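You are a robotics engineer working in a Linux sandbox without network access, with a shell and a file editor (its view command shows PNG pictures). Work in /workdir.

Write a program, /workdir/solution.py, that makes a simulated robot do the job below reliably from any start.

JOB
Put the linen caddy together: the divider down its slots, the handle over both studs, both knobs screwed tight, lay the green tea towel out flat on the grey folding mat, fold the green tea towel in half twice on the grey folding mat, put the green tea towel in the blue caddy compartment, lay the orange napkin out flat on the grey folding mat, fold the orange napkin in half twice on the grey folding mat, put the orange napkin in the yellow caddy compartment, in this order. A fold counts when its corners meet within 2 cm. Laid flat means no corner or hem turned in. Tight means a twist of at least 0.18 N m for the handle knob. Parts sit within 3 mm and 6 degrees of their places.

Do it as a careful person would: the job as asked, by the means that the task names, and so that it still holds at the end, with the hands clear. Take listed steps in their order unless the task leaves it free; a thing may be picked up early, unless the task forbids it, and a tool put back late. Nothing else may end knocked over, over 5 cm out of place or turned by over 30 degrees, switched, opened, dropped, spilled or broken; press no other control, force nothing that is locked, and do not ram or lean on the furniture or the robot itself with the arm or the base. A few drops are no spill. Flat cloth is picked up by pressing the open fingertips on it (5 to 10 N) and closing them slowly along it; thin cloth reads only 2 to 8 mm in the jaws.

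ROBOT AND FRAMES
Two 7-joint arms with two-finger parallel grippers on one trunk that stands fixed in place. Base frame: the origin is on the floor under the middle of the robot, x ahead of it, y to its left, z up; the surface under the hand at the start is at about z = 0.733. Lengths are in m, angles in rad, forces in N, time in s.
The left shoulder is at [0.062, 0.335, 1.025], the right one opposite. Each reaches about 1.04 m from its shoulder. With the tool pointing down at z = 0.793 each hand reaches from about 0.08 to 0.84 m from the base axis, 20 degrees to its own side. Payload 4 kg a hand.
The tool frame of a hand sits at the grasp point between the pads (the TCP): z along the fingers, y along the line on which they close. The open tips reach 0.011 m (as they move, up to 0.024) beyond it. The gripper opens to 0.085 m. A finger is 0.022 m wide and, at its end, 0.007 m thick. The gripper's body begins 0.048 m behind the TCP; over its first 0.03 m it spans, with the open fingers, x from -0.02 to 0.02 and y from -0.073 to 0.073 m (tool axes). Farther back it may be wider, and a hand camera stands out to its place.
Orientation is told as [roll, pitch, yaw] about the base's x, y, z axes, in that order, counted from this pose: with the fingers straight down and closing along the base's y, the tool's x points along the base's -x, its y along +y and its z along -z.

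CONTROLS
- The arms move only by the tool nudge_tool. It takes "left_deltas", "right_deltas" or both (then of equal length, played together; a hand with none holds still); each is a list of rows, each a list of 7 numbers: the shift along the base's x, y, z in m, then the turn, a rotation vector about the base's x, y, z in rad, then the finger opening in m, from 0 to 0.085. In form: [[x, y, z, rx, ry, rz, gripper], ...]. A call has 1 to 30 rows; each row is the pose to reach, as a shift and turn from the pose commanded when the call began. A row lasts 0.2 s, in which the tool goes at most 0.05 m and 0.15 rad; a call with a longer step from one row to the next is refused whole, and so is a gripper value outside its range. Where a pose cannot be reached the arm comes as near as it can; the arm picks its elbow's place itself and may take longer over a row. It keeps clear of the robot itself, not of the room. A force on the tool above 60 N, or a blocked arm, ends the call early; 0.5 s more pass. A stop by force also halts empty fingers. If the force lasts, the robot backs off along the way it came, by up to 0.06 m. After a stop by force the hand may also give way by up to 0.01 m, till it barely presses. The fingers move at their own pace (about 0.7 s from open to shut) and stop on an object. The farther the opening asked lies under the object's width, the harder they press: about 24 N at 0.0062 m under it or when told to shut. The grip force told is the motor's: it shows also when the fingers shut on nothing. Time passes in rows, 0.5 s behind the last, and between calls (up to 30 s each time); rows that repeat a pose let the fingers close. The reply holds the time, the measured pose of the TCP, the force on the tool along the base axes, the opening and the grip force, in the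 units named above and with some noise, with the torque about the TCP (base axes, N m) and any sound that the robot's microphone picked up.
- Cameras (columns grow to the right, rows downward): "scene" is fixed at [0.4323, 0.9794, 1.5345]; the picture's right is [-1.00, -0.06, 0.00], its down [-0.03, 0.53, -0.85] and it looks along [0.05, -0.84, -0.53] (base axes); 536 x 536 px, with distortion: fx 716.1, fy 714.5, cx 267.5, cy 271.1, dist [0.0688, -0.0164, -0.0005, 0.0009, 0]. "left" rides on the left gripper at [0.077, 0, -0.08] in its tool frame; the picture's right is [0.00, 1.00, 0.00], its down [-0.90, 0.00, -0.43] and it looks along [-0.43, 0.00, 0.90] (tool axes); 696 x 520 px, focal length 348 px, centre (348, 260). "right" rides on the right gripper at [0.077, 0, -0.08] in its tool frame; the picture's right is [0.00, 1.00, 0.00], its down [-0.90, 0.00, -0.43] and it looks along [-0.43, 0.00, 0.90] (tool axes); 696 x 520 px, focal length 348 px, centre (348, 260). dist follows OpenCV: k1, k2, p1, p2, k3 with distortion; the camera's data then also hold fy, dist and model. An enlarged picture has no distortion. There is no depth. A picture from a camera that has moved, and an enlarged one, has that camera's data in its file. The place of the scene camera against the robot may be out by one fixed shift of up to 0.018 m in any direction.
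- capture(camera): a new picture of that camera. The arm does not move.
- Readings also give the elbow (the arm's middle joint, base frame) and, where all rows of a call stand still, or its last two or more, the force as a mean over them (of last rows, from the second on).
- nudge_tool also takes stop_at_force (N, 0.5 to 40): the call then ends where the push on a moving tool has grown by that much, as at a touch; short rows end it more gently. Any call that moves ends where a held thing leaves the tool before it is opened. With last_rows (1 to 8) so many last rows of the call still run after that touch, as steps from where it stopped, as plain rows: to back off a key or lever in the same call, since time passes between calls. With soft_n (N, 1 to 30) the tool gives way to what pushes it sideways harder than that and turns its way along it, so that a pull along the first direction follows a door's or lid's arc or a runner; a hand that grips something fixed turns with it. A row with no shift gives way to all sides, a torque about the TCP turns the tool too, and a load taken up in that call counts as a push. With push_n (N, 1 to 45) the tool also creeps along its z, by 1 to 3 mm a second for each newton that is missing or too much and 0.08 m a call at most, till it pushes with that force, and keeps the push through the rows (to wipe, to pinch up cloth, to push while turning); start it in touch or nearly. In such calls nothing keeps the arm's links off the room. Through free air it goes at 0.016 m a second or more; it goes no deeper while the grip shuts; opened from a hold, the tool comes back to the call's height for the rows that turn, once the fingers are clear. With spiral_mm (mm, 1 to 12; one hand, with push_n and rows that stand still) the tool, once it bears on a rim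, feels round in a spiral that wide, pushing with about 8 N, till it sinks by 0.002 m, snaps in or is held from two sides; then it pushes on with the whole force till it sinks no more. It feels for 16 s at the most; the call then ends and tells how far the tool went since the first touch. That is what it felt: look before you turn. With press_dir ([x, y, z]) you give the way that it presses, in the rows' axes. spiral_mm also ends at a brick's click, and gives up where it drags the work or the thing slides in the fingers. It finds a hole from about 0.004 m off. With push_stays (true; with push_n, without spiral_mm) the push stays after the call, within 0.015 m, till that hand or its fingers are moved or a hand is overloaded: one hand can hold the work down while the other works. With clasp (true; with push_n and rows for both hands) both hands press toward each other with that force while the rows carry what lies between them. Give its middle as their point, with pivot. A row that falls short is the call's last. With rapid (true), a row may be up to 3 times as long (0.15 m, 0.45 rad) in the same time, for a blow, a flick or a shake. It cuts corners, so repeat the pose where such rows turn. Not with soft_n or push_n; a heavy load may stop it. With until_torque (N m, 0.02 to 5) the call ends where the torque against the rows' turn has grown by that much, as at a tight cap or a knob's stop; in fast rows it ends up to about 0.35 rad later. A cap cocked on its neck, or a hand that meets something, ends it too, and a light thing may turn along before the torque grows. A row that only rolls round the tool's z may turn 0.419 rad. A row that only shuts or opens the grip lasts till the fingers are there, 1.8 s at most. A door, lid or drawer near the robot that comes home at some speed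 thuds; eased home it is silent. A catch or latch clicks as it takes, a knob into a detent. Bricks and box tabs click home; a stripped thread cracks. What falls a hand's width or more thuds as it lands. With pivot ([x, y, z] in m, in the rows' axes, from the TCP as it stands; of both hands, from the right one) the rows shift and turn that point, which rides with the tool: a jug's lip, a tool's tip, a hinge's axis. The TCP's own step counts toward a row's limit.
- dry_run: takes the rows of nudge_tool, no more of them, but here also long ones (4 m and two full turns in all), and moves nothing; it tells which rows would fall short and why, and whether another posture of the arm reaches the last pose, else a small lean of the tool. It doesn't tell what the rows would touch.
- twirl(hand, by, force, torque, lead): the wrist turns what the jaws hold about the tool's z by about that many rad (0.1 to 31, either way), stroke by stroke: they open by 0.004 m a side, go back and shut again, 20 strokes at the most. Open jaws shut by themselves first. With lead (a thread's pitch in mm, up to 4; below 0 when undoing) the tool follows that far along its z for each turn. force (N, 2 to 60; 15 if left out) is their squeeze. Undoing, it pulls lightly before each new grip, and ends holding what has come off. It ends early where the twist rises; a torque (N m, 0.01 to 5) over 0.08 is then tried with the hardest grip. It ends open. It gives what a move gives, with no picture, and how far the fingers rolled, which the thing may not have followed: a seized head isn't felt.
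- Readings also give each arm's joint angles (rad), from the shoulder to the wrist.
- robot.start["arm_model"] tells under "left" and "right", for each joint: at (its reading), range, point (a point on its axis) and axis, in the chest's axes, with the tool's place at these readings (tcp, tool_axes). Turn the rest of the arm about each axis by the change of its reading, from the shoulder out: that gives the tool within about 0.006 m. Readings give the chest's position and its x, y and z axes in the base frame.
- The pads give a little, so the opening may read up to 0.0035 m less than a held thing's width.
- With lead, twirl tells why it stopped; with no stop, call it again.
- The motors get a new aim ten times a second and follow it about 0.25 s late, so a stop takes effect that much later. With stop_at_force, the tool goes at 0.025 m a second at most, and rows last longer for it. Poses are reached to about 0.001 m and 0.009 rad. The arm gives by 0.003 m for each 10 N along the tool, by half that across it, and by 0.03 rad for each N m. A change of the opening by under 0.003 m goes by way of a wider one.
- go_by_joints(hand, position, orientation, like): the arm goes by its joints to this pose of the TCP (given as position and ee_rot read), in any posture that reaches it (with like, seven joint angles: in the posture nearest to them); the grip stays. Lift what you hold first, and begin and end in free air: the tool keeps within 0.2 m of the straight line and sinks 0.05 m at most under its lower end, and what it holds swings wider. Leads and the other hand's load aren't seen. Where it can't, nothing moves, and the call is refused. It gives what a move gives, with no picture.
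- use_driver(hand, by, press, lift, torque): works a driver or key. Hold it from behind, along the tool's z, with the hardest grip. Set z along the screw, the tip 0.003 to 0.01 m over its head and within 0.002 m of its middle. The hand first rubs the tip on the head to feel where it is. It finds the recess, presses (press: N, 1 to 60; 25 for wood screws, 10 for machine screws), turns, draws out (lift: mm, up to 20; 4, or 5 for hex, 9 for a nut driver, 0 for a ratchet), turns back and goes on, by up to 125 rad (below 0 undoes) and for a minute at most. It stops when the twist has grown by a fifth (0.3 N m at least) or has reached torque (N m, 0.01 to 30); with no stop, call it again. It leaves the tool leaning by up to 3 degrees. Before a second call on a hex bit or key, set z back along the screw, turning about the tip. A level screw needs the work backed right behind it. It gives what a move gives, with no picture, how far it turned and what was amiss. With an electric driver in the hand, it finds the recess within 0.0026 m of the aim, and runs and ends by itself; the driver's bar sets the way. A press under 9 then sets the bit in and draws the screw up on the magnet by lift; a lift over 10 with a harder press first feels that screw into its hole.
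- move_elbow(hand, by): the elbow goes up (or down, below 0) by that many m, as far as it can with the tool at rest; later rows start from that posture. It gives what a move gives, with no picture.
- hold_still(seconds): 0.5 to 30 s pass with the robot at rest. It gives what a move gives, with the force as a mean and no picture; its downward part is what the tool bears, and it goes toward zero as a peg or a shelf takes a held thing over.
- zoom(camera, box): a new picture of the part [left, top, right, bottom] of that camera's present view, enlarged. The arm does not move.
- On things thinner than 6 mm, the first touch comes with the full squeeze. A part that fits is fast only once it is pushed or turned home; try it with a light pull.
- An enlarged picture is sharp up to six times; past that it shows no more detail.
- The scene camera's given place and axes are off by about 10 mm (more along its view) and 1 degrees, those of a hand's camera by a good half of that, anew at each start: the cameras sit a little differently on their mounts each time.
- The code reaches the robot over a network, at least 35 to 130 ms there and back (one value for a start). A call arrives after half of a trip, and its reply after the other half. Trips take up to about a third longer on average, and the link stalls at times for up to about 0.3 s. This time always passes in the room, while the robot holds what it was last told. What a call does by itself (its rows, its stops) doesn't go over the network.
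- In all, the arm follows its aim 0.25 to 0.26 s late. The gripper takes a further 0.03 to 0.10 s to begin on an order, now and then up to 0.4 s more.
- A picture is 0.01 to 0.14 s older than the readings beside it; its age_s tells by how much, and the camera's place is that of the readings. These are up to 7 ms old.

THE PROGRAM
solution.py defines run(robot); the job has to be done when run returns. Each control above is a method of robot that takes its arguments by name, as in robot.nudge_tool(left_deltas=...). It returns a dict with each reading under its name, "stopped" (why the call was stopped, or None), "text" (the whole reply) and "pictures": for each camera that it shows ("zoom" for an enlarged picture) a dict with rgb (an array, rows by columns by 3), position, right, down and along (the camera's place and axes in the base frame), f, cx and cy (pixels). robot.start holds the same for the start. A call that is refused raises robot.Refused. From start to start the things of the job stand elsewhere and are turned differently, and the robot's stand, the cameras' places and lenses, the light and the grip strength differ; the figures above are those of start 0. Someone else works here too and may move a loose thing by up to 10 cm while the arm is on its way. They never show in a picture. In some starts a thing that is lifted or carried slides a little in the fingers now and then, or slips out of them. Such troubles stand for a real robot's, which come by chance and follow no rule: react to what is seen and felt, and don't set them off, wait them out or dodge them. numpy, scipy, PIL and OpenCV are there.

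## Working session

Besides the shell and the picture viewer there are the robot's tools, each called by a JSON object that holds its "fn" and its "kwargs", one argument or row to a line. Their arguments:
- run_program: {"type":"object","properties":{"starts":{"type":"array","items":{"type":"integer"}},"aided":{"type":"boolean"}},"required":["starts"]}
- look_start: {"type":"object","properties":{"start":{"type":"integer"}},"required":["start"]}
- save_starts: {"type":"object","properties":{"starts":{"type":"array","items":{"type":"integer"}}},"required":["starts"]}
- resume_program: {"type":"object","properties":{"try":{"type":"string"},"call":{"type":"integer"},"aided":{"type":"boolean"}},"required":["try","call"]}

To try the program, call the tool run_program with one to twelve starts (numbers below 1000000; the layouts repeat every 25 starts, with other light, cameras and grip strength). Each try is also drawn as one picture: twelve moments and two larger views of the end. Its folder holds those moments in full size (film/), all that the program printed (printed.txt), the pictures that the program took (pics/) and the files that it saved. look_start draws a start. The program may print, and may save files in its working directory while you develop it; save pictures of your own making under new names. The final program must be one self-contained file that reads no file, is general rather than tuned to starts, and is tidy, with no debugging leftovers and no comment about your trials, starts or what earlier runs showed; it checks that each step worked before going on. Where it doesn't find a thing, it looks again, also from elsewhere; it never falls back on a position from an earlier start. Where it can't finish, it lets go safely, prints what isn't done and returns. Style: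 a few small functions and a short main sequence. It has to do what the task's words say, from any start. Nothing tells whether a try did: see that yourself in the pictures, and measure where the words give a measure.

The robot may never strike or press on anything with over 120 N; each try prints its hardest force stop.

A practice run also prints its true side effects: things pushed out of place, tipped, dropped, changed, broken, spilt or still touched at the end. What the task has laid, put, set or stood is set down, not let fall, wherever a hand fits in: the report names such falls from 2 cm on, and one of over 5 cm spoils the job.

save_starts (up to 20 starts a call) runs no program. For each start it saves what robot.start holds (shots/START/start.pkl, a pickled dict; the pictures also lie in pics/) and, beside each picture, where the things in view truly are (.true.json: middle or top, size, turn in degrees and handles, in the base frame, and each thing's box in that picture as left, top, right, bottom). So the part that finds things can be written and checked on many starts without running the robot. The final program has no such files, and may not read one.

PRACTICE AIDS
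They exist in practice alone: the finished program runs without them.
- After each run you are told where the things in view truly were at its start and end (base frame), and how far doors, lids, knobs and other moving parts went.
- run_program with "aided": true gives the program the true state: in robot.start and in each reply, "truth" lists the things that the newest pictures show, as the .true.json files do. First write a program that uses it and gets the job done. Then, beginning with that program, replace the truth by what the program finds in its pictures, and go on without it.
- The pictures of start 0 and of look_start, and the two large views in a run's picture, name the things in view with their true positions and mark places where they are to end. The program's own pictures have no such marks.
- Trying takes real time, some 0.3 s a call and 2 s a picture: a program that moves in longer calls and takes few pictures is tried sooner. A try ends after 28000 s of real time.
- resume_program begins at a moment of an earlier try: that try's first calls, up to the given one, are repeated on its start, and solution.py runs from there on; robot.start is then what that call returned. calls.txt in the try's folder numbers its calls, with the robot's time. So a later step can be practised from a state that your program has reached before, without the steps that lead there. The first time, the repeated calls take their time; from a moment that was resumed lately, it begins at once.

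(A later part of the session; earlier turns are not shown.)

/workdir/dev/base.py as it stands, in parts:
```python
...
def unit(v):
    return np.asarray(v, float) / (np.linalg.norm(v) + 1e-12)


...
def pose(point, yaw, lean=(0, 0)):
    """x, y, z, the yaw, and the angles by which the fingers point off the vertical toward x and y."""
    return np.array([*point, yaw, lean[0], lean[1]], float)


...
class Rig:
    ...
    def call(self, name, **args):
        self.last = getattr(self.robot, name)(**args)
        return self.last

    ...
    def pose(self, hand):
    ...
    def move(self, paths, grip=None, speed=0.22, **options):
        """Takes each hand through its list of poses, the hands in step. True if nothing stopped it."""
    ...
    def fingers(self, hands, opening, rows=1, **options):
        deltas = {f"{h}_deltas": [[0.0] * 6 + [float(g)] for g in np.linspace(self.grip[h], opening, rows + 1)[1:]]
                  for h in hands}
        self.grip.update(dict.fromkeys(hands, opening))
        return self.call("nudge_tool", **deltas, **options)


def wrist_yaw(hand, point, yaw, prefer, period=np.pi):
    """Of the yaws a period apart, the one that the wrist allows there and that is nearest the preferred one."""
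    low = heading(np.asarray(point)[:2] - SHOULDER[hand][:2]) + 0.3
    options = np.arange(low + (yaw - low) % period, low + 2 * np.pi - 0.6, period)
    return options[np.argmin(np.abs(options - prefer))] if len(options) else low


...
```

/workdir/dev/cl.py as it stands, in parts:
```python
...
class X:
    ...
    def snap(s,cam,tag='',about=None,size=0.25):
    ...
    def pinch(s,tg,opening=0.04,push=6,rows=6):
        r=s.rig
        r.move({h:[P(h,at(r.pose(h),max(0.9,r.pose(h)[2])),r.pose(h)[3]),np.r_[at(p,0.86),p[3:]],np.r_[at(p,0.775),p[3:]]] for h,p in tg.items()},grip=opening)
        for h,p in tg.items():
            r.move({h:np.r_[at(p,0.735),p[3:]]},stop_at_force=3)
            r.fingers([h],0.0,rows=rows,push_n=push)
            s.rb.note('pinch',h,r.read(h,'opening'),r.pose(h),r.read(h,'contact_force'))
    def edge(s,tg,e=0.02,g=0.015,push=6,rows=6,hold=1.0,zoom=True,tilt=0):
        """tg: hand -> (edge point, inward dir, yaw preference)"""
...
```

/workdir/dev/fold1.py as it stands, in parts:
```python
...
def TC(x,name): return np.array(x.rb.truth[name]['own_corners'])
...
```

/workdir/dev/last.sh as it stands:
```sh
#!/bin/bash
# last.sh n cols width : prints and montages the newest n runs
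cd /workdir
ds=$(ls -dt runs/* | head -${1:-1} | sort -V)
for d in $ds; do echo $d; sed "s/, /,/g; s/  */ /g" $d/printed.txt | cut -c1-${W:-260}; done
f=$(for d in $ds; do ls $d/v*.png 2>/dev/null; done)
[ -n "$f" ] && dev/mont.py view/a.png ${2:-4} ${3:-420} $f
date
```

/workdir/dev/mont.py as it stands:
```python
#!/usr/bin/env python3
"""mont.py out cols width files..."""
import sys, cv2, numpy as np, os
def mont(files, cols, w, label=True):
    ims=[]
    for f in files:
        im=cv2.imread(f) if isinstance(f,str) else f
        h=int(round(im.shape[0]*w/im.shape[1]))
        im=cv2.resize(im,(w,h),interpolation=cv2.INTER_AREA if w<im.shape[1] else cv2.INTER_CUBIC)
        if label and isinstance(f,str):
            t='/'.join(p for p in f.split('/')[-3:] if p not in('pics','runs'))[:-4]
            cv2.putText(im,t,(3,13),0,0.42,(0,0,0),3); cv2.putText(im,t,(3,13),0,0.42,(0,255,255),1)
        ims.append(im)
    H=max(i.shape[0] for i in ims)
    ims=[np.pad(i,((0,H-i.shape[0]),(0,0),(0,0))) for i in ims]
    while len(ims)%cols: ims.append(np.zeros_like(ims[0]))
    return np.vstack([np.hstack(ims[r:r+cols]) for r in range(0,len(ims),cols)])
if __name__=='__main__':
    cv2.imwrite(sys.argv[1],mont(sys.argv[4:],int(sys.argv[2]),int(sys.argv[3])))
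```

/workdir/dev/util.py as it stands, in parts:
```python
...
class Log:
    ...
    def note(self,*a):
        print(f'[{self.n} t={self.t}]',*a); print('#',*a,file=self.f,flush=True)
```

{"fn": "resume_program", "kwargs": {
  "try": "021_start4",
  "call": 124,
  "aided": true
}}

```text
start 4: the program ran to its end; ended at 258 s after 27 calls; force stops 0; side effects: none; picture: runs/023_start4/film.png
truly, at the start (base frame, m): caddy divider middle [0.607, -0.256, 0.761], turned 86.0 degrees; caddy handle middle [0.525, -0.199, 0.741], turned -83.0 degrees; handle knob middle [0.325, -0.331, 0.744], turned -94.0 degrees; handle knob middle [0.415, -0.331, 0.744], turned 4.0 degrees; green tea towel middle [0.407, 0.102, 0.747], its own corners [[0.407, 0.204, 0.731], [0.355, 0.132, 0.732], [0.487, -0.01, 0.734], [0.545, 0.071, 0.732]], 29% lying open; grey folding mat top [0.55, -0.185, 0.733], turned -90.0 degrees; blue caddy compartment top [0.429, -0.545, 0.736], turned -90.0 degrees; orange napkin middle [0.68, 0.177, 0.747], its own corners [[0.723, 0.195, 0.731], [0.762, 0.117, 0.742], [0.734, 0.135, 0.746], [0.599, 0.295, 0.731]], 30% lying open; yellow caddy compartment top [0.672, -0.545, 0.736], turned -90.0 degrees; fountain tower middle [0.49, 0.378, 0.797], turned -90.0 degrees; linen caddy middle [0.54, -0.545, 0.805], turned -90.0 degrees; fountain auger middle [0.585, 0.398, 0.819], turned -90.0 degrees; peg stand middle [0.585, 0.398, 0.741], turned -90.0 degrees; small tier middle [0.375, 0.393, 0.743], turned -90.0 degrees
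truly, at the end (base frame, m): caddy divider middle [0.56, -0.544, 0.764], turned 90.0 degrees; caddy handle middle [0.56, -0.546, 0.858], turned -90.0 degrees; handle knob middle [0.56, -0.662, 0.883], turned 86.0 degrees; handle knob middle [0.559, -0.428, 0.883], turned -169.0 degrees; green tea towel middle [0.433, -0.213, 0.738], its own corners [[0.33, -0.265, 0.759], [0.352, -0.262, 0.747], [0.344, -0.275, 0.744], [0.35, -0.255, 0.743]], 26% lying open; grey folding mat top [0.55, -0.185, 0.733], turned -90.0 degrees; blue caddy compartment top [0.428, -0.545, 0.736], turned -90.0 degrees; orange napkin middle [0.68, 0.177, 0.747], its own corners [[0.723, 0.195, 0.731], [0.762, 0.117, 0.742], [0.734, 0.135, 0.746], [0.599, 0.295, 0.731]], 30% lying open; yellow caddy compartment top [0.671, -0.545, 0.736], turned -90.0 degrees; linen caddy middle [0.54, -0.545, 0.805], turned -90.0 degrees
```

```bash
cd /workdir; dev/last.sh 1 4 400; grep -o "^[0-9]* \|{'[a-z]* hand out.*" runs/023*/log.txt | grep -B1 hand | cut -c1-250
```

```text
runs/023_start4
[5 t=235.2] pinch left 0.0024 [ 0.3697 -0.0164 0.7588 0.716 0.0307 -0.0383] [-1.3 1.3 6.1]
[10 t=243.3] pinch right 0.0027 [ 0.52 -0.0231 0.7587 2.286 -0.0302 -0.0262] [2.5 0.2 6.5]
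[16 t=245.9] apex [[0.331,-0.265,0.759],[0.369,-0.13,0.847],[0.366,-0.13,0.861],[0.351,-0.253,0.745]]
[19 t=248.4] end [[0.331,-0.264,0.759],[0.367,-0.245,0.749],[0.363,-0.245,0.763],[0.35,-0.255,0.743]]
[25 t=257.5] f2 [[0.33,-0.265,0.759],[0.352,-0.262,0.747],[0.344,-0.275,0.744],[0.35,-0.255,0.743]] 0.26 0.764 {}
41.94770336151123 
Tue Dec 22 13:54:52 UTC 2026
23 
{'left hand out of reach,approached as far as the arm can': 'row 3 (row 3: the arm would meet the other arm; short by 0.008 m and 0.017 rad)'}
24 
{'right hand out of reach,approached as far as the arm can': 'row 17 (row 17: the arm would meet the other arm; short by 0.007 m and 0.07 rad)'}
```

View /workdir/view/a.png

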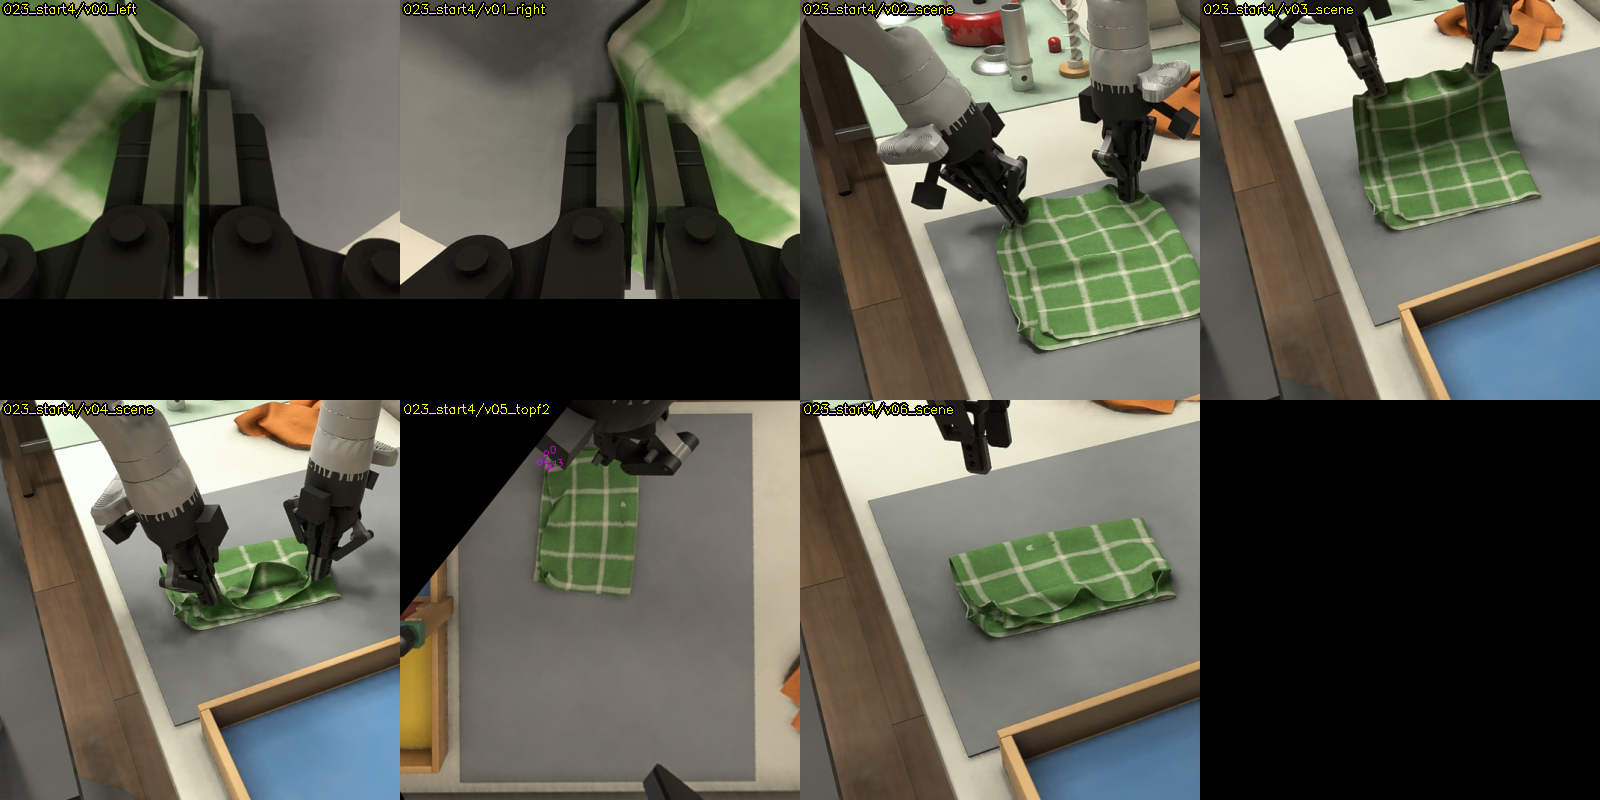

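```bash
cd /workdir
cat >> dev/fold1.py <<'E'
def view_box(x,name,c):
    rig,rb=x.rig,x.rb
    rig.move({R:[P(R,at(rig.pose(R),0.95),rig.pose(R)[3]),P(R,at(c,0.98),np.pi/2)]},grip=OPEN); x.snap(R); x.snap('scene',about=c,size=0.22)
    t=rb.truth[name]; rb.note('box',t['own_corners'],t['lies_open'],t['top_z'],t['centre'])
def carry_corner(x,name,comp,e=0.04):
    rig,rb=x.rig,x.rb; C=TC(x,name); b=unit([1,1,0]); A=C.mean(0); c=np.array(rb.truth[comp]['top'])
    x.edge({R:(A,b,np.pi*0.75)},e=e,g=0.025,tilt=0.06); y=rig.pose(R)[3]
    g=unit([0.2,0.15,0]); E=c-[0.1,0.075,0]+b*e; l=0.25-e
    rig.move({R:[P(R,at(A+g*0.2,0.98),y),P(R,at(A+g*0.2,1.05),y)]},speed=0.12); x.snap('scene',about=at(A+g*0.2,0.9),size=0.25)
    rig.move({R:[P(R,at(E+g*(l-0.02),1.05),y),P(R,at(E+g*(l-0.02),0.76+l),y)]},speed=0.12); x.snap('scene',about=at(c,0.8),size=0.25)
    rig.move({R:[P(R,at(E+g*l*s,0.765+l*v),y) for s,v in((0.6,0.8),(0.4,0.6))]},speed=0.1); x.snap('scene',about=at(c,0.8),size=0.25)
    rig.move({R:[P(R,at(E+g*l*s,0.765+l*v),y) for s,v in((0.15,0.3),(0,0.05))]},speed=0.1); x.snap('scene',about=at(c,0.8),size=0.25)
    rig.fingers([R],0.035); view_box(x,name,c)
E
cat > solution.py <<'E'
import sys; sys.path.insert(0,'/workdir/dev')
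from fold1 import *; from util import *
def run(robot):
    rb=Log(robot); rig=Rig(rb); rb.capture(camera='scene'); x=X(rig,rb,rb.truth['grey folding mat']['top'])
    name='green tea towel'
    rig.move({L:[rig.pose(L)+[0,0.2,0.05,0,0,0],pose([0.4,0.2,1.05],0)]})
    carry_corner(x,name,'blue caddy compartment')
    print(time.time()-rb.t0,' '*3000)
E
```

```text
(no output)
```

{"fn": "resume_program", "kwargs": {
  "try": "023_start4",
  "call": 146,
  "aided": true
}}

```text
start 4: the program ran to its end; ended at 279 s after 23 calls; force stops 0; side effects: none; picture: runs/024_start4/film.png
truly, at the start (base frame, m): caddy divider middle [0.607, -0.256, 0.761], turned 86.0 degrees; caddy handle middle [0.525, -0.199, 0.741], turned -83.0 degrees; handle knob middle [0.325, -0.331, 0.744], turned -94.0 degrees; handle knob middle [0.415, -0.331, 0.744], turned 4.0 degrees; green tea towel middle [0.407, 0.102, 0.747], its own corners [[0.407, 0.204, 0.731], [0.355, 0.132, 0.732], [0.487, -0.01, 0.734], [0.545, 0.071, 0.732]], 29% lying open; grey folding mat top [0.55, -0.185, 0.733], turned -90.0 degrees; blue caddy compartment top [0.429, -0.545, 0.736], turned -90.0 degrees; orange napkin middle [0.68, 0.177, 0.747], its own corners [[0.723, 0.195, 0.731], [0.762, 0.117, 0.742], [0.734, 0.135, 0.746], [0.599, 0.295, 0.731]], 30% lying open; yellow caddy compartment top [0.672, -0.545, 0.736], turned -90.0 degrees; fountain tower middle [0.49, 0.378, 0.797], turned -90.0 degrees; linen caddy middle [0.54, -0.545, 0.805], turned -90.0 degrees; fountain auger middle [0.585, 0.398, 0.819], turned -90.0 degrees; peg stand middle [0.585, 0.398, 0.741], turned -90.0 degrees; small tier middle [0.375, 0.393, 0.743], turned -90.0 degrees
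truly, at the end (base frame, m): caddy divider middle [0.56, -0.544, 0.764], turned 90.0 degrees; caddy handle middle [0.56, -0.546, 0.858], turned -90.0 degrees; handle knob middle [0.56, -0.662, 0.883], turned 86.0 degrees; handle knob middle [0.559, -0.428, 0.883], turned -169.0 degrees; green tea towel middle [0.403, -0.559, 0.747], its own corners [[0.323, -0.619, 0.773], [0.33, -0.619, 0.749], [0.335, -0.631, 0.746], [0.33, -0.614, 0.755]], 20% lying open; grey folding mat top [0.55, -0.185, 0.733], turned -90.0 degrees; blue caddy compartment top [0.428, -0.545, 0.736], turned -90.0 degrees; orange napkin middle [0.68, 0.177, 0.747], its own corners [[0.723, 0.195, 0.731], [0.762, 0.117, 0.742], [0.734, 0.135, 0.746], [0.599, 0.295, 0.731]], 30% lying open; yellow caddy compartment top [0.671, -0.545, 0.736], turned -90.0 degrees; linen caddy middle [0.54, -0.545, 0.805], turned -90.0 degrees; fountain tower middle [0.49, 0.378, 0.797], turned -90.0 degrees; small tier middle [0.375, 0.393, 0.743], turned -90.0 degrees; fountain auger middle [0.585, 0.398, 0.819], turned -90.0 degrees; peg stand middle [0.585, 0.398, 0.741], turned -90.0 degrees; medium tier middle [0.475, 0.483, 0.743], turned -90.0 degrees; fountain crown middle [0.35, 0.498, 0.742], turned -90.0 degrees
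```

```bash
cd /workdir; dev/last.sh 1 4 400; grep -o "^[0-9]* \|{'[a-z]* hand out.*" runs/024*/log.txt | grep -B1 hand | cut -c1-250
```

```text
runs/024_start4
[5 t=262.4] pinch right 0.0048 [ 0.3725 -0.2374 0.7598 2.3531 0.0475 0.0444] [-1.3 -1. 8.7]
[23 t=278.5] box [[0.323,-0.619,0.773],[0.33,-0.619,0.749],[0.335,-0.631,0.746],[0.33,-0.614,0.755]] 0.2 0.78 [0.403,-0.559,0.747]
48.06983041763306 
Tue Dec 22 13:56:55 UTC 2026
```

View /workdir/view/a.png

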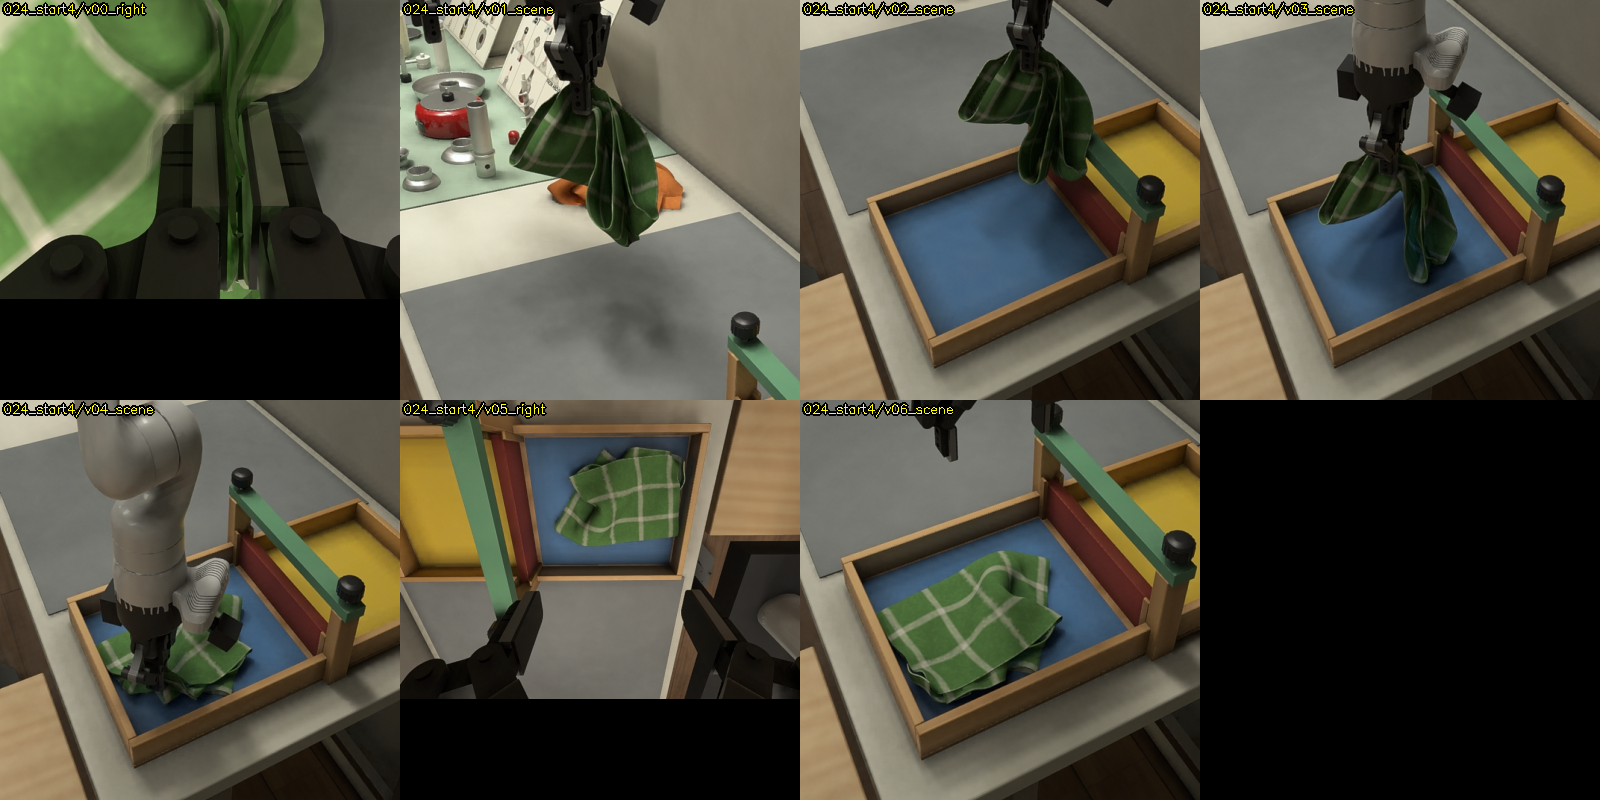

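```bash
cd /workdir
cat >> dev/fold1.py <<'E'
def carry_spine(x,name,comp,e=0.04,frac=0.45):
    rig,rb=x.rig,x.rb; C=TC(x,name); b=unit([0,-1,0]); A=C.mean(0); c=np.array(rb.truth[comp]['top']); m=np.array(rb.truth[name]['centre'])
    p=np.array([A[0]+0.19*frac,m[1]+0.07,0.74])
    x.edge({R:(p,b,0.1)},e=e,g=0.02,tilt=0.06); y=rig.pose(R)[3]
    E=c+[0.19*(frac-0.5),0.085-e,0]; l=0.145-e
    rig.move({R:[P(R,at(p+b*0.10,0.86),y),P(R,at(p+b*0.12,0.95),y)]},speed=0.1); x.snap('scene',about=at(p+b*0.1,0.85),size=0.25)
    rig.move({R:[P(R,at(E+b*0.18,0.95),y),P(R,at(E+b*0.18,0.86),y)]},speed=0.15); x.snap('scene',about=at(c,0.8),size=0.25)
    rig.move({R:[P(R,at(E+b*0.10,0.84),y)]},speed=0.08); x.snap('scene',about=at(c,0.8),size=0.25)
    rig.move({R:[P(R,at(E+b*0.04,0.81),y),P(R,at(E,0.778),y)]},speed=0.08); x.snap('scene',about=at(c,0.8),size=0.25)
    rig.fingers([R],0.035); view_box(x,name,c)
E
sed -i 's/carry_corner/carry_spine/' solution.py
```

```text
(no output)
```

{"fn": "resume_program", "kwargs": {
  "try": "023_start4",
  "call": 146,
  "aided": true
}}

```text
start 4: the program ran to its end; ended at 278 s after 23 calls; force stops 0; side effects: none; picture: runs/025_start4/film.png
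truly, at the start (base frame, m): caddy divider middle [0.607, -0.256, 0.761], turned 86.0 degrees; caddy handle middle [0.525, -0.199, 0.741], turned -83.0 degrees; handle knob middle [0.325, -0.331, 0.744], turned -94.0 degrees; handle knob middle [0.415, -0.331, 0.744], turned 4.0 degrees; green tea towel middle [0.407, 0.102, 0.747], its own corners [[0.407, 0.204, 0.731], [0.355, 0.132, 0.732], [0.487, -0.01, 0.734], [0.545, 0.071, 0.732]], 29% lying open; grey folding mat top [0.55, -0.185, 0.733], turned -90.0 degrees; blue caddy compartment top [0.429, -0.545, 0.736], turned -90.0 degrees; orange napkin middle [0.68, 0.177, 0.747], its own corners [[0.723, 0.195, 0.731], [0.762, 0.117, 0.742], [0.734, 0.135, 0.746], [0.599, 0.295, 0.731]], 30% lying open; yellow caddy compartment top [0.672, -0.545, 0.736], turned -90.0 degrees; fountain tower middle [0.49, 0.378, 0.797], turned -90.0 degrees; linen caddy middle [0.54, -0.545, 0.805], turned -90.0 degrees; fountain auger middle [0.585, 0.398, 0.819], turned -90.0 degrees; peg stand middle [0.585, 0.398, 0.741], turned -90.0 degrees; small tier middle [0.375, 0.393, 0.743], turned -90.0 degrees
truly, at the end (base frame, m): caddy divider middle [0.56, -0.544, 0.764], turned 90.0 degrees; caddy handle middle [0.56, -0.546, 0.858], turned -90.0 degrees; handle knob middle [0.56, -0.662, 0.883], turned 86.0 degrees; handle knob middle [0.559, -0.428, 0.883], turned -169.0 degrees; green tea towel middle [0.424, -0.547, 0.742], its own corners [[0.314, -0.614, 0.758], [0.342, -0.596, 0.742], [0.348, -0.616, 0.75], [0.358, -0.61, 0.747]], 27% lying open; grey folding mat top [0.55, -0.185, 0.733], turned -90.0 degrees; blue caddy compartment top [0.428, -0.545, 0.736], turned -90.0 degrees; orange napkin middle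 [0.68, 0.177, 0.747], its own corners [[0.723, 0.195, 0.731], [0.762, 0.117, 0.742], [0.734, 0.135, 0.746], [0.599, 0.295, 0.731]], 30% lying open; yellow caddy compartment top [0.671, -0.545, 0.736], turned -90.0 degrees; linen caddy middle [0.54, -0.545, 0.805], turned -90.0 degrees; fountain tower middle [0.49, 0.378, 0.797], turned -90.0 degrees; small tier middle [0.375, 0.393, 0.743], turned -90.0 degrees; fountain auger middle [0.585, 0.398, 0.819], turned -90.0 degrees; peg stand middle [0.585, 0.398, 0.741], turned -90.0 degrees; medium tier middle [0.475, 0.483, 0.743], turned -90.0 degrees; fountain crown middle [0.35, 0.498, 0.742], turned -90.0 degrees
```

```bash
cd /workdir; dev/last.sh 1 4 400; grep -o "^[0-9]* \|{'[a-z]* hand out.*" runs/025*/log.txt | grep -B1 hand | cut -c1-250
```

```text
runs/025_start4
[5 t=261.7] pinch right 0.0052 [ 0.4312 -0.1824 0.7595 3.1379 0.0028 -0.059 ] [-0.1 1.2 6.4]
[23 t=277.9] box [[0.314,-0.614,0.758],[0.342,-0.596,0.742],[0.348,-0.616,0.75],[0.358,-0.61,0.747]] 0.27 0.771 [0.424,-0.547,0.742]
45.19710874557495 
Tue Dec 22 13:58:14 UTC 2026
```

View /workdir/view/a.png

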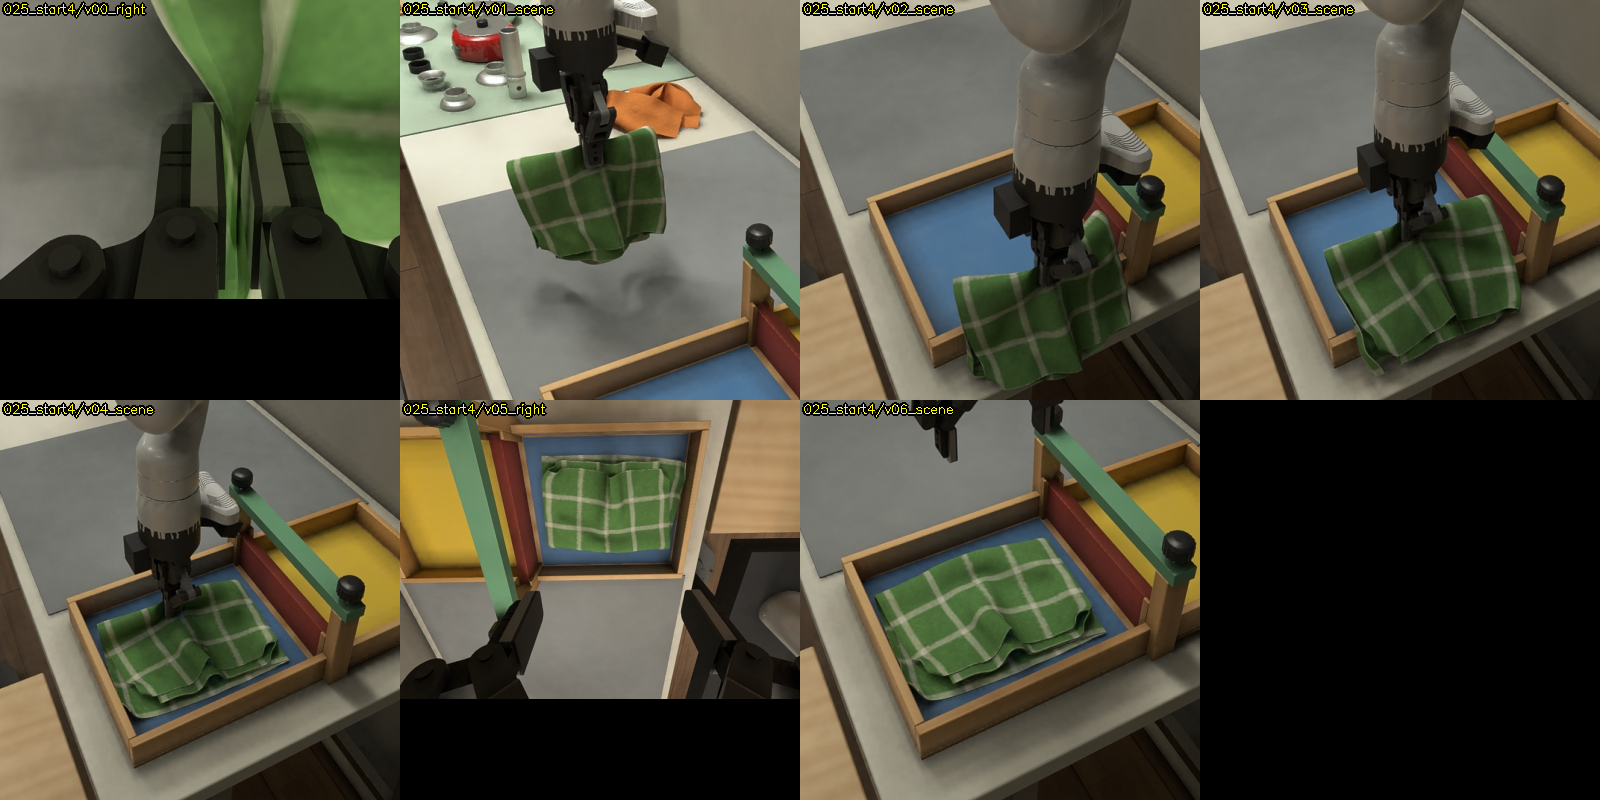

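```bash
cd /workdir; dev/mont.py view/a.png 4 400 runs/016_start2/v00* runs/016_start2/v02* runs/016_start2/v04* runs/016_start2/v05* runs/016_start5/v00* runs/016_start5/v02* runs/016_start5/v04* runs/016_start5/v05*
```

```text
(no output)
```

View /workdir/view/a.png

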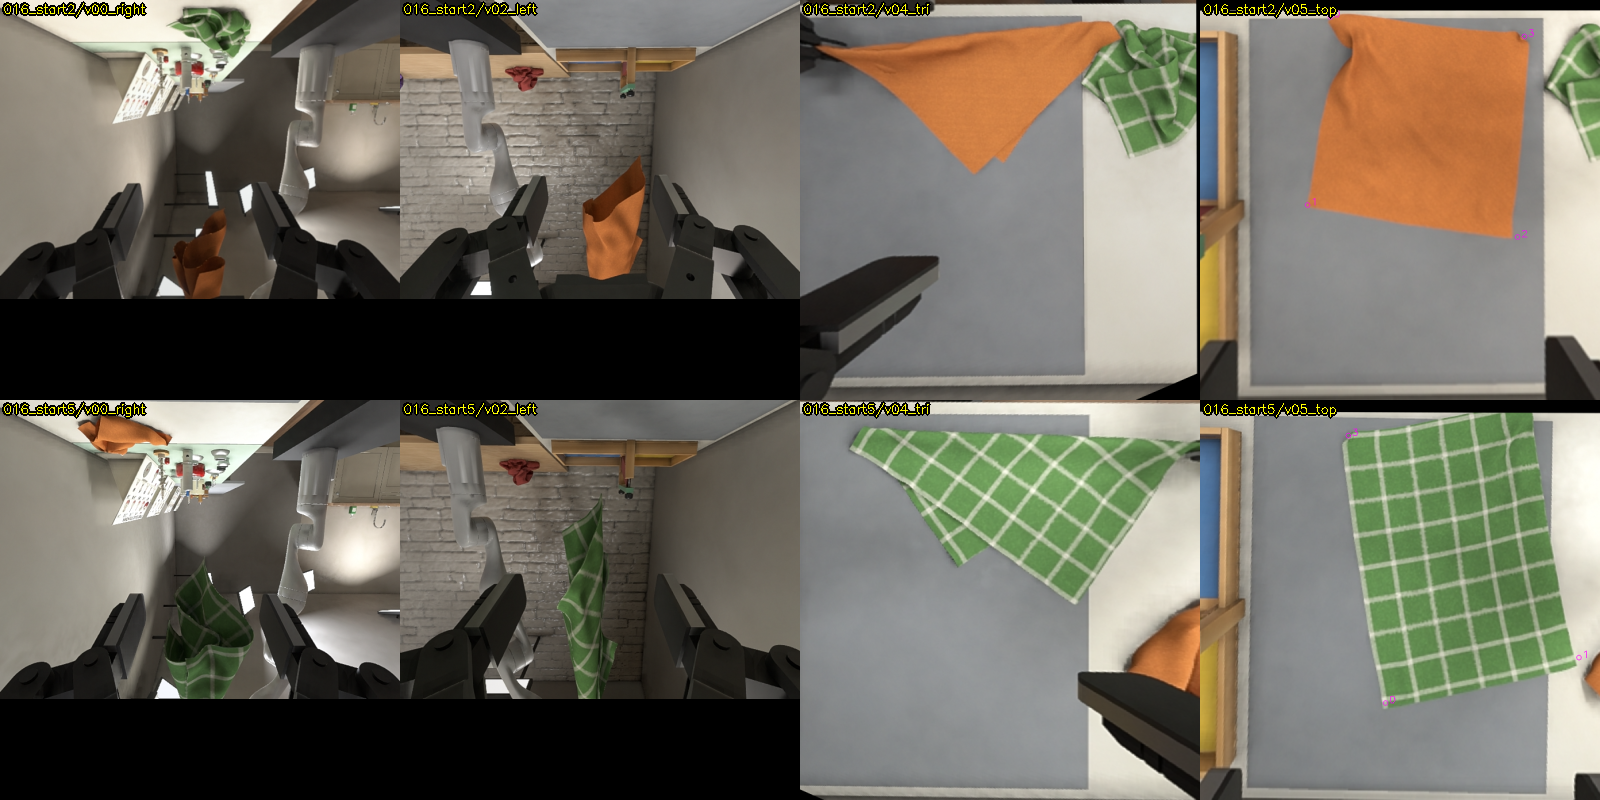

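```bash
cd /workdir; cat > solution.py <<'E'
import sys; sys.path.insert(0,'/workdir/dev')
from fold1 import *; from util import *
def run(robot):
    rb=Log(robot); rig=Rig(rb); rb.capture(camera='scene'); x=X(rig,rb,rb.truth['grey folding mat']['top'])
    name='green tea towel'
    def st(tag,p,h=None):
        x.snap('scene',about=p,size=0.08); rb.note(tag,TC(x,name).tolist())
    C=TC(x,name)
    # press-time on curled tip 0
    b=unit([1,1,0]); p=C[0]; y=np.pi*0.75
    st('before',p)
    for T in (0.5,12):
        rig.move({R:[P(R,at(p+b*0.03,0.85),y),P(R,at(p+b*0.03,0.772),y)]},grip=0.0)
        rig.move({R:[P(R,at(p-b*0.008,0.768),y)]},speed=0.03)
        rig.move({R:[P(R,at(p-b*0.008,0.745),y)]},stop_at_force=3); rig.call('hold_still',seconds=T); st('pressed',p)
        rig.move({R:[P(R,at(p,0.92),y)]}); st('after%s'%T,p)
    # wipe top layer
    p=at(C[3]+[0.05,0.04,0],0.77)
    rig.move({R:[P(R,at(p,0.85),y),P(R,p,y)]},grip=0.0)
    rig.move({R:P(R,at(p,0.745),y)},stop_at_force=1.5)
    rig.move({R:rig.pose(R)+[-0.02,0,0,0,0,0]},speed=0.02,push_n=2); rig.move({R:[P(R,at(p,0.92),y)]}); st('wiped',p)
    for w in (0.03,0.038):
        p=np.array([0.42,-0.2+(w-0.03)*10,0.75])
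        x.pinch({R:P(R,p,np.pi/2)},w); rig.move({R:P(R,at(p,0.81),np.pi/2)},speed=0.1); x.snap('scene',about=p,size=0.15); rb.note(w,TC(x,name).tolist())
        rig.move({R:P(R,at(p,0.765),np.pi/2)},speed=0.1); rig.fingers([R],0.04)
    print(time.time()-rb.t0,' '*3000)
E
```

```text
(no output)
```

{"fn": "resume_program", "kwargs": {
  "try": "021_start4",
  "call": 124,
  "aided": true
}}

```text
start 4: the program ran to its end; ended at 281 s after 43 calls; force stops 0; side effects: green towel is still touched; picture: runs/026_start4/film.png
truly, at the start (base frame, m): caddy divider middle [0.607, -0.256, 0.761], turned 86.0 degrees; caddy handle middle [0.525, -0.199, 0.741], turned -83.0 degrees; handle knob middle [0.325, -0.331, 0.744], turned -94.0 degrees; handle knob middle [0.415, -0.331, 0.744], turned 4.0 degrees; green tea towel middle [0.407, 0.102, 0.747], its own corners [[0.407, 0.204, 0.731], [0.355, 0.132, 0.732], [0.487, -0.01, 0.734], [0.545, 0.071, 0.732]], 29% lying open; grey folding mat top [0.55, -0.185, 0.733], turned -90.0 degrees; blue caddy compartment top [0.429, -0.545, 0.736], turned -90.0 degrees; orange napkin middle [0.68, 0.177, 0.747], its own corners [[0.723, 0.195, 0.731], [0.762, 0.117, 0.742], [0.734, 0.135, 0.746], [0.599, 0.295, 0.731]], 30% lying open; yellow caddy compartment top [0.672, -0.545, 0.736], turned -90.0 degrees; fountain tower middle [0.49, 0.378, 0.797], turned -90.0 degrees; linen caddy middle [0.54, -0.545, 0.805], turned -90.0 degrees; fountain auger middle [0.585, 0.398, 0.819], turned -90.0 degrees; peg stand middle [0.585, 0.398, 0.741], turned -90.0 degrees; small tier middle [0.375, 0.393, 0.743], turned -90.0 degrees
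truly, at the end (base frame, m): caddy divider middle [0.56, -0.544, 0.764], turned 90.0 degrees; caddy handle middle [0.56, -0.546, 0.858], turned -90.0 degrees; handle knob middle [0.56, -0.662, 0.883], turned 86.0 degrees; handle knob middle [0.559, -0.428, 0.883], turned -169.0 degrees; green tea towel middle [0.42, -0.138, 0.737], its own corners [[0.285, -0.253, 0.752], [0.353, 0.011, 0.744], [0.363, -0.006, 0.749], [0.34, -0.247, 0.745]], 50% lying open; grey folding mat top [0.55, -0.185, 0.733], turned -90.0 degrees; blue caddy compartment top [0.428, -0.545, 0.736], turned -90.0 degrees; orange napkin middle [0.68, 0.177, 0.747], its own corners [[0.723, 0.195, 0.731], [0.762, 0.117, 0.742], [0.734, 0.135, 0.746], [0.599, 0.295, 0.731]], 30% lying open; fountain tower middle [0.49, 0.378, 0.797], turned -90.0 degrees; small tier middle [0.375, 0.393, 0.743], turned -90.0 degrees; fountain auger middle [0.585, 0.398, 0.819], turned -90.0 degrees; peg stand middle [0.585, 0.398, 0.741], turned -90.0 degrees; medium tier middle [0.475, 0.483, 0.743], turned -90.0 degrees; fountain crown middle [0.35, 0.498, 0.742], turned -90.0 degrees; linen caddy middle [0.54, -0.545, 0.805], turned -90.0 degrees
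```

```bash
cd /workdir; dev/last.sh 1 4 330
```

```text
runs/026_start4
[3 t=0] before [[0.328,-0.258,0.758],[0.351,0.005,0.744],[0.36,-0.003,0.751],[0.348,-0.246,0.745]]
[9 t=232.5] pressed [[0.305,-0.264,0.734],[0.351,0.005,0.744],[0.36,-0.003,0.751],[0.345,-0.249,0.746]]
[12 t=234.0] after0.5 [[0.316,-0.262,0.755],[0.351,0.005,0.744],[0.36,-0.003,0.751],[0.345,-0.249,0.746]]
[18 t=251.3] pressed [[0.305,-0.267,0.734],[0.351,0.005,0.744],[0.36,-0.003,0.751],[0.345,-0.25,0.745]]
[21 t=252.9] after12 [[0.313,-0.264,0.752],[0.351,0.005,0.744],[0.36,-0.003,0.751],[0.345,-0.25,0.745]]
[27 t=259.3] wiped [[0.291,-0.259,0.752],[0.351,0.011,0.744],[0.358,0.004,0.75],[0.324,-0.247,0.745]]
[30 t=266.4] pinch right 0.002 [ 0.4181 -0.1987 0.7589 1.572 0.002 0. ] [0.3 0. 5.2]
[33 t=267.6] 0.03 [[0.298,-0.261,0.752],[0.354,0.009,0.744],[0.358,-0.004,0.75],[0.36,-0.245,0.745]]
[38 t=277.1] pinch right 0.0018 [ 0.4196 -0.1202 0.759 1.576 0.002 0.004 ] [0.1 0.9 6.7]
[41 t=278.3] 0.038 [[0.286,-0.251,0.752],[0.354,0.008,0.744],[0.367,-0.021,0.747],[0.343,-0.246,0.745]]
64.37973403930664 
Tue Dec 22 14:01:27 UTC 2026
```

View /workdir/view/a.png

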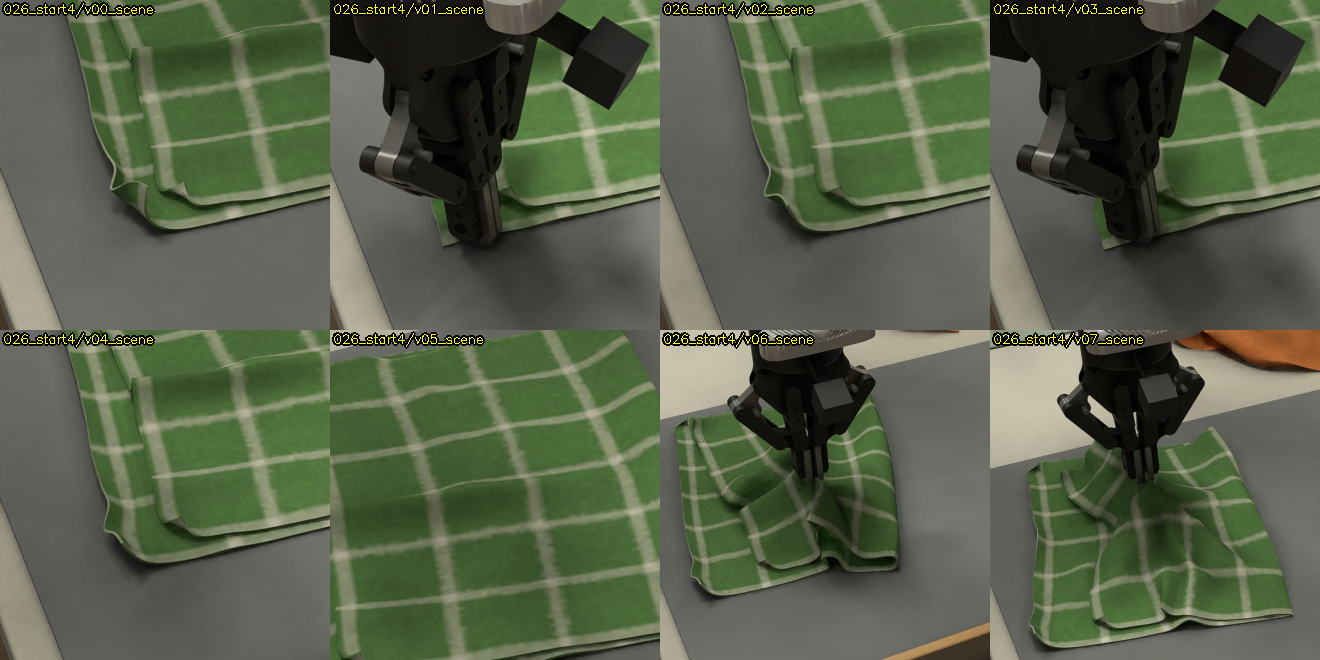

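```bash
cd /workdir
cat > solution.py <<'E'
import sys; sys.path.insert(0,'/workdir/dev')
from fold1 import *; from util import *
import pickle
def run(robot):
    rb=Log(robot); rig=Rig(rb); m=np.array(rb.truth['grey folding mat']['top']); out=[]
    def shot(h,tag):
        r=rb.capture(camera=h); p=dict(r['pictures'][h]); p['rgb']=cv2.imencode('.png',p['rgb'])[1]
        out.append((tag,h,p,rig.pose(h),dict(rb.truth)))
    rig.move({L:P(L,[m[0]-0.1,m[1]+0.36,1.1],0.0),R:P(R,[0.45,-0.4,1.15],0.3)})
    shot(L,'heaps')
    rig.move({L:P(L,[0.38,0.3,1.1],0.2),R:P(R,[0.45,-0.23,1.18],0.3)}); shot(R,'mat')
    K=[np.array(rb.truth['handle knob%d'%i]['centre']) for i in (0,1)]; k=min(K,key=lambda k:abs(k[0]-0.5))
    for y,z in ((0.6,0.95),(2.1,1.08),(3.6,0.93),(5.1,1.05)):
        rig.move({R:P(R,at(k,z),y)}); shot(R,'cal')
    for n in ('caddy divider','caddy handle'):
        t=rb.truth[n]; y=wrist_yaw(R,t['centre'],np.radians(t['yaw']),4.7)
        rig.move({R:P(R,at(t['centre'],0.95),y)}); shot(R,n)
    c=np.array(rb.truth['linen caddy']['centre'])+[0.02,0,0]
    rig.move({R:P(R,at(c+[0,-0.07,0],1.0),1.5*np.pi)}); shot(R,'caddy')
    rig.move({R:P(R,at(c+[0,0.07,0],1.0),0.5*np.pi)}); shot(R,'caddy')
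    rig.move({R:P(R,at(c+[0,0.15,0],0.93),0.5*np.pi)}); shot(R,'stud')
    pickle.dump(out,open('shots.pkl','wb'))
    print(time.time()-rb.t0,' '*3000)
E
```

```text
(no output)
```

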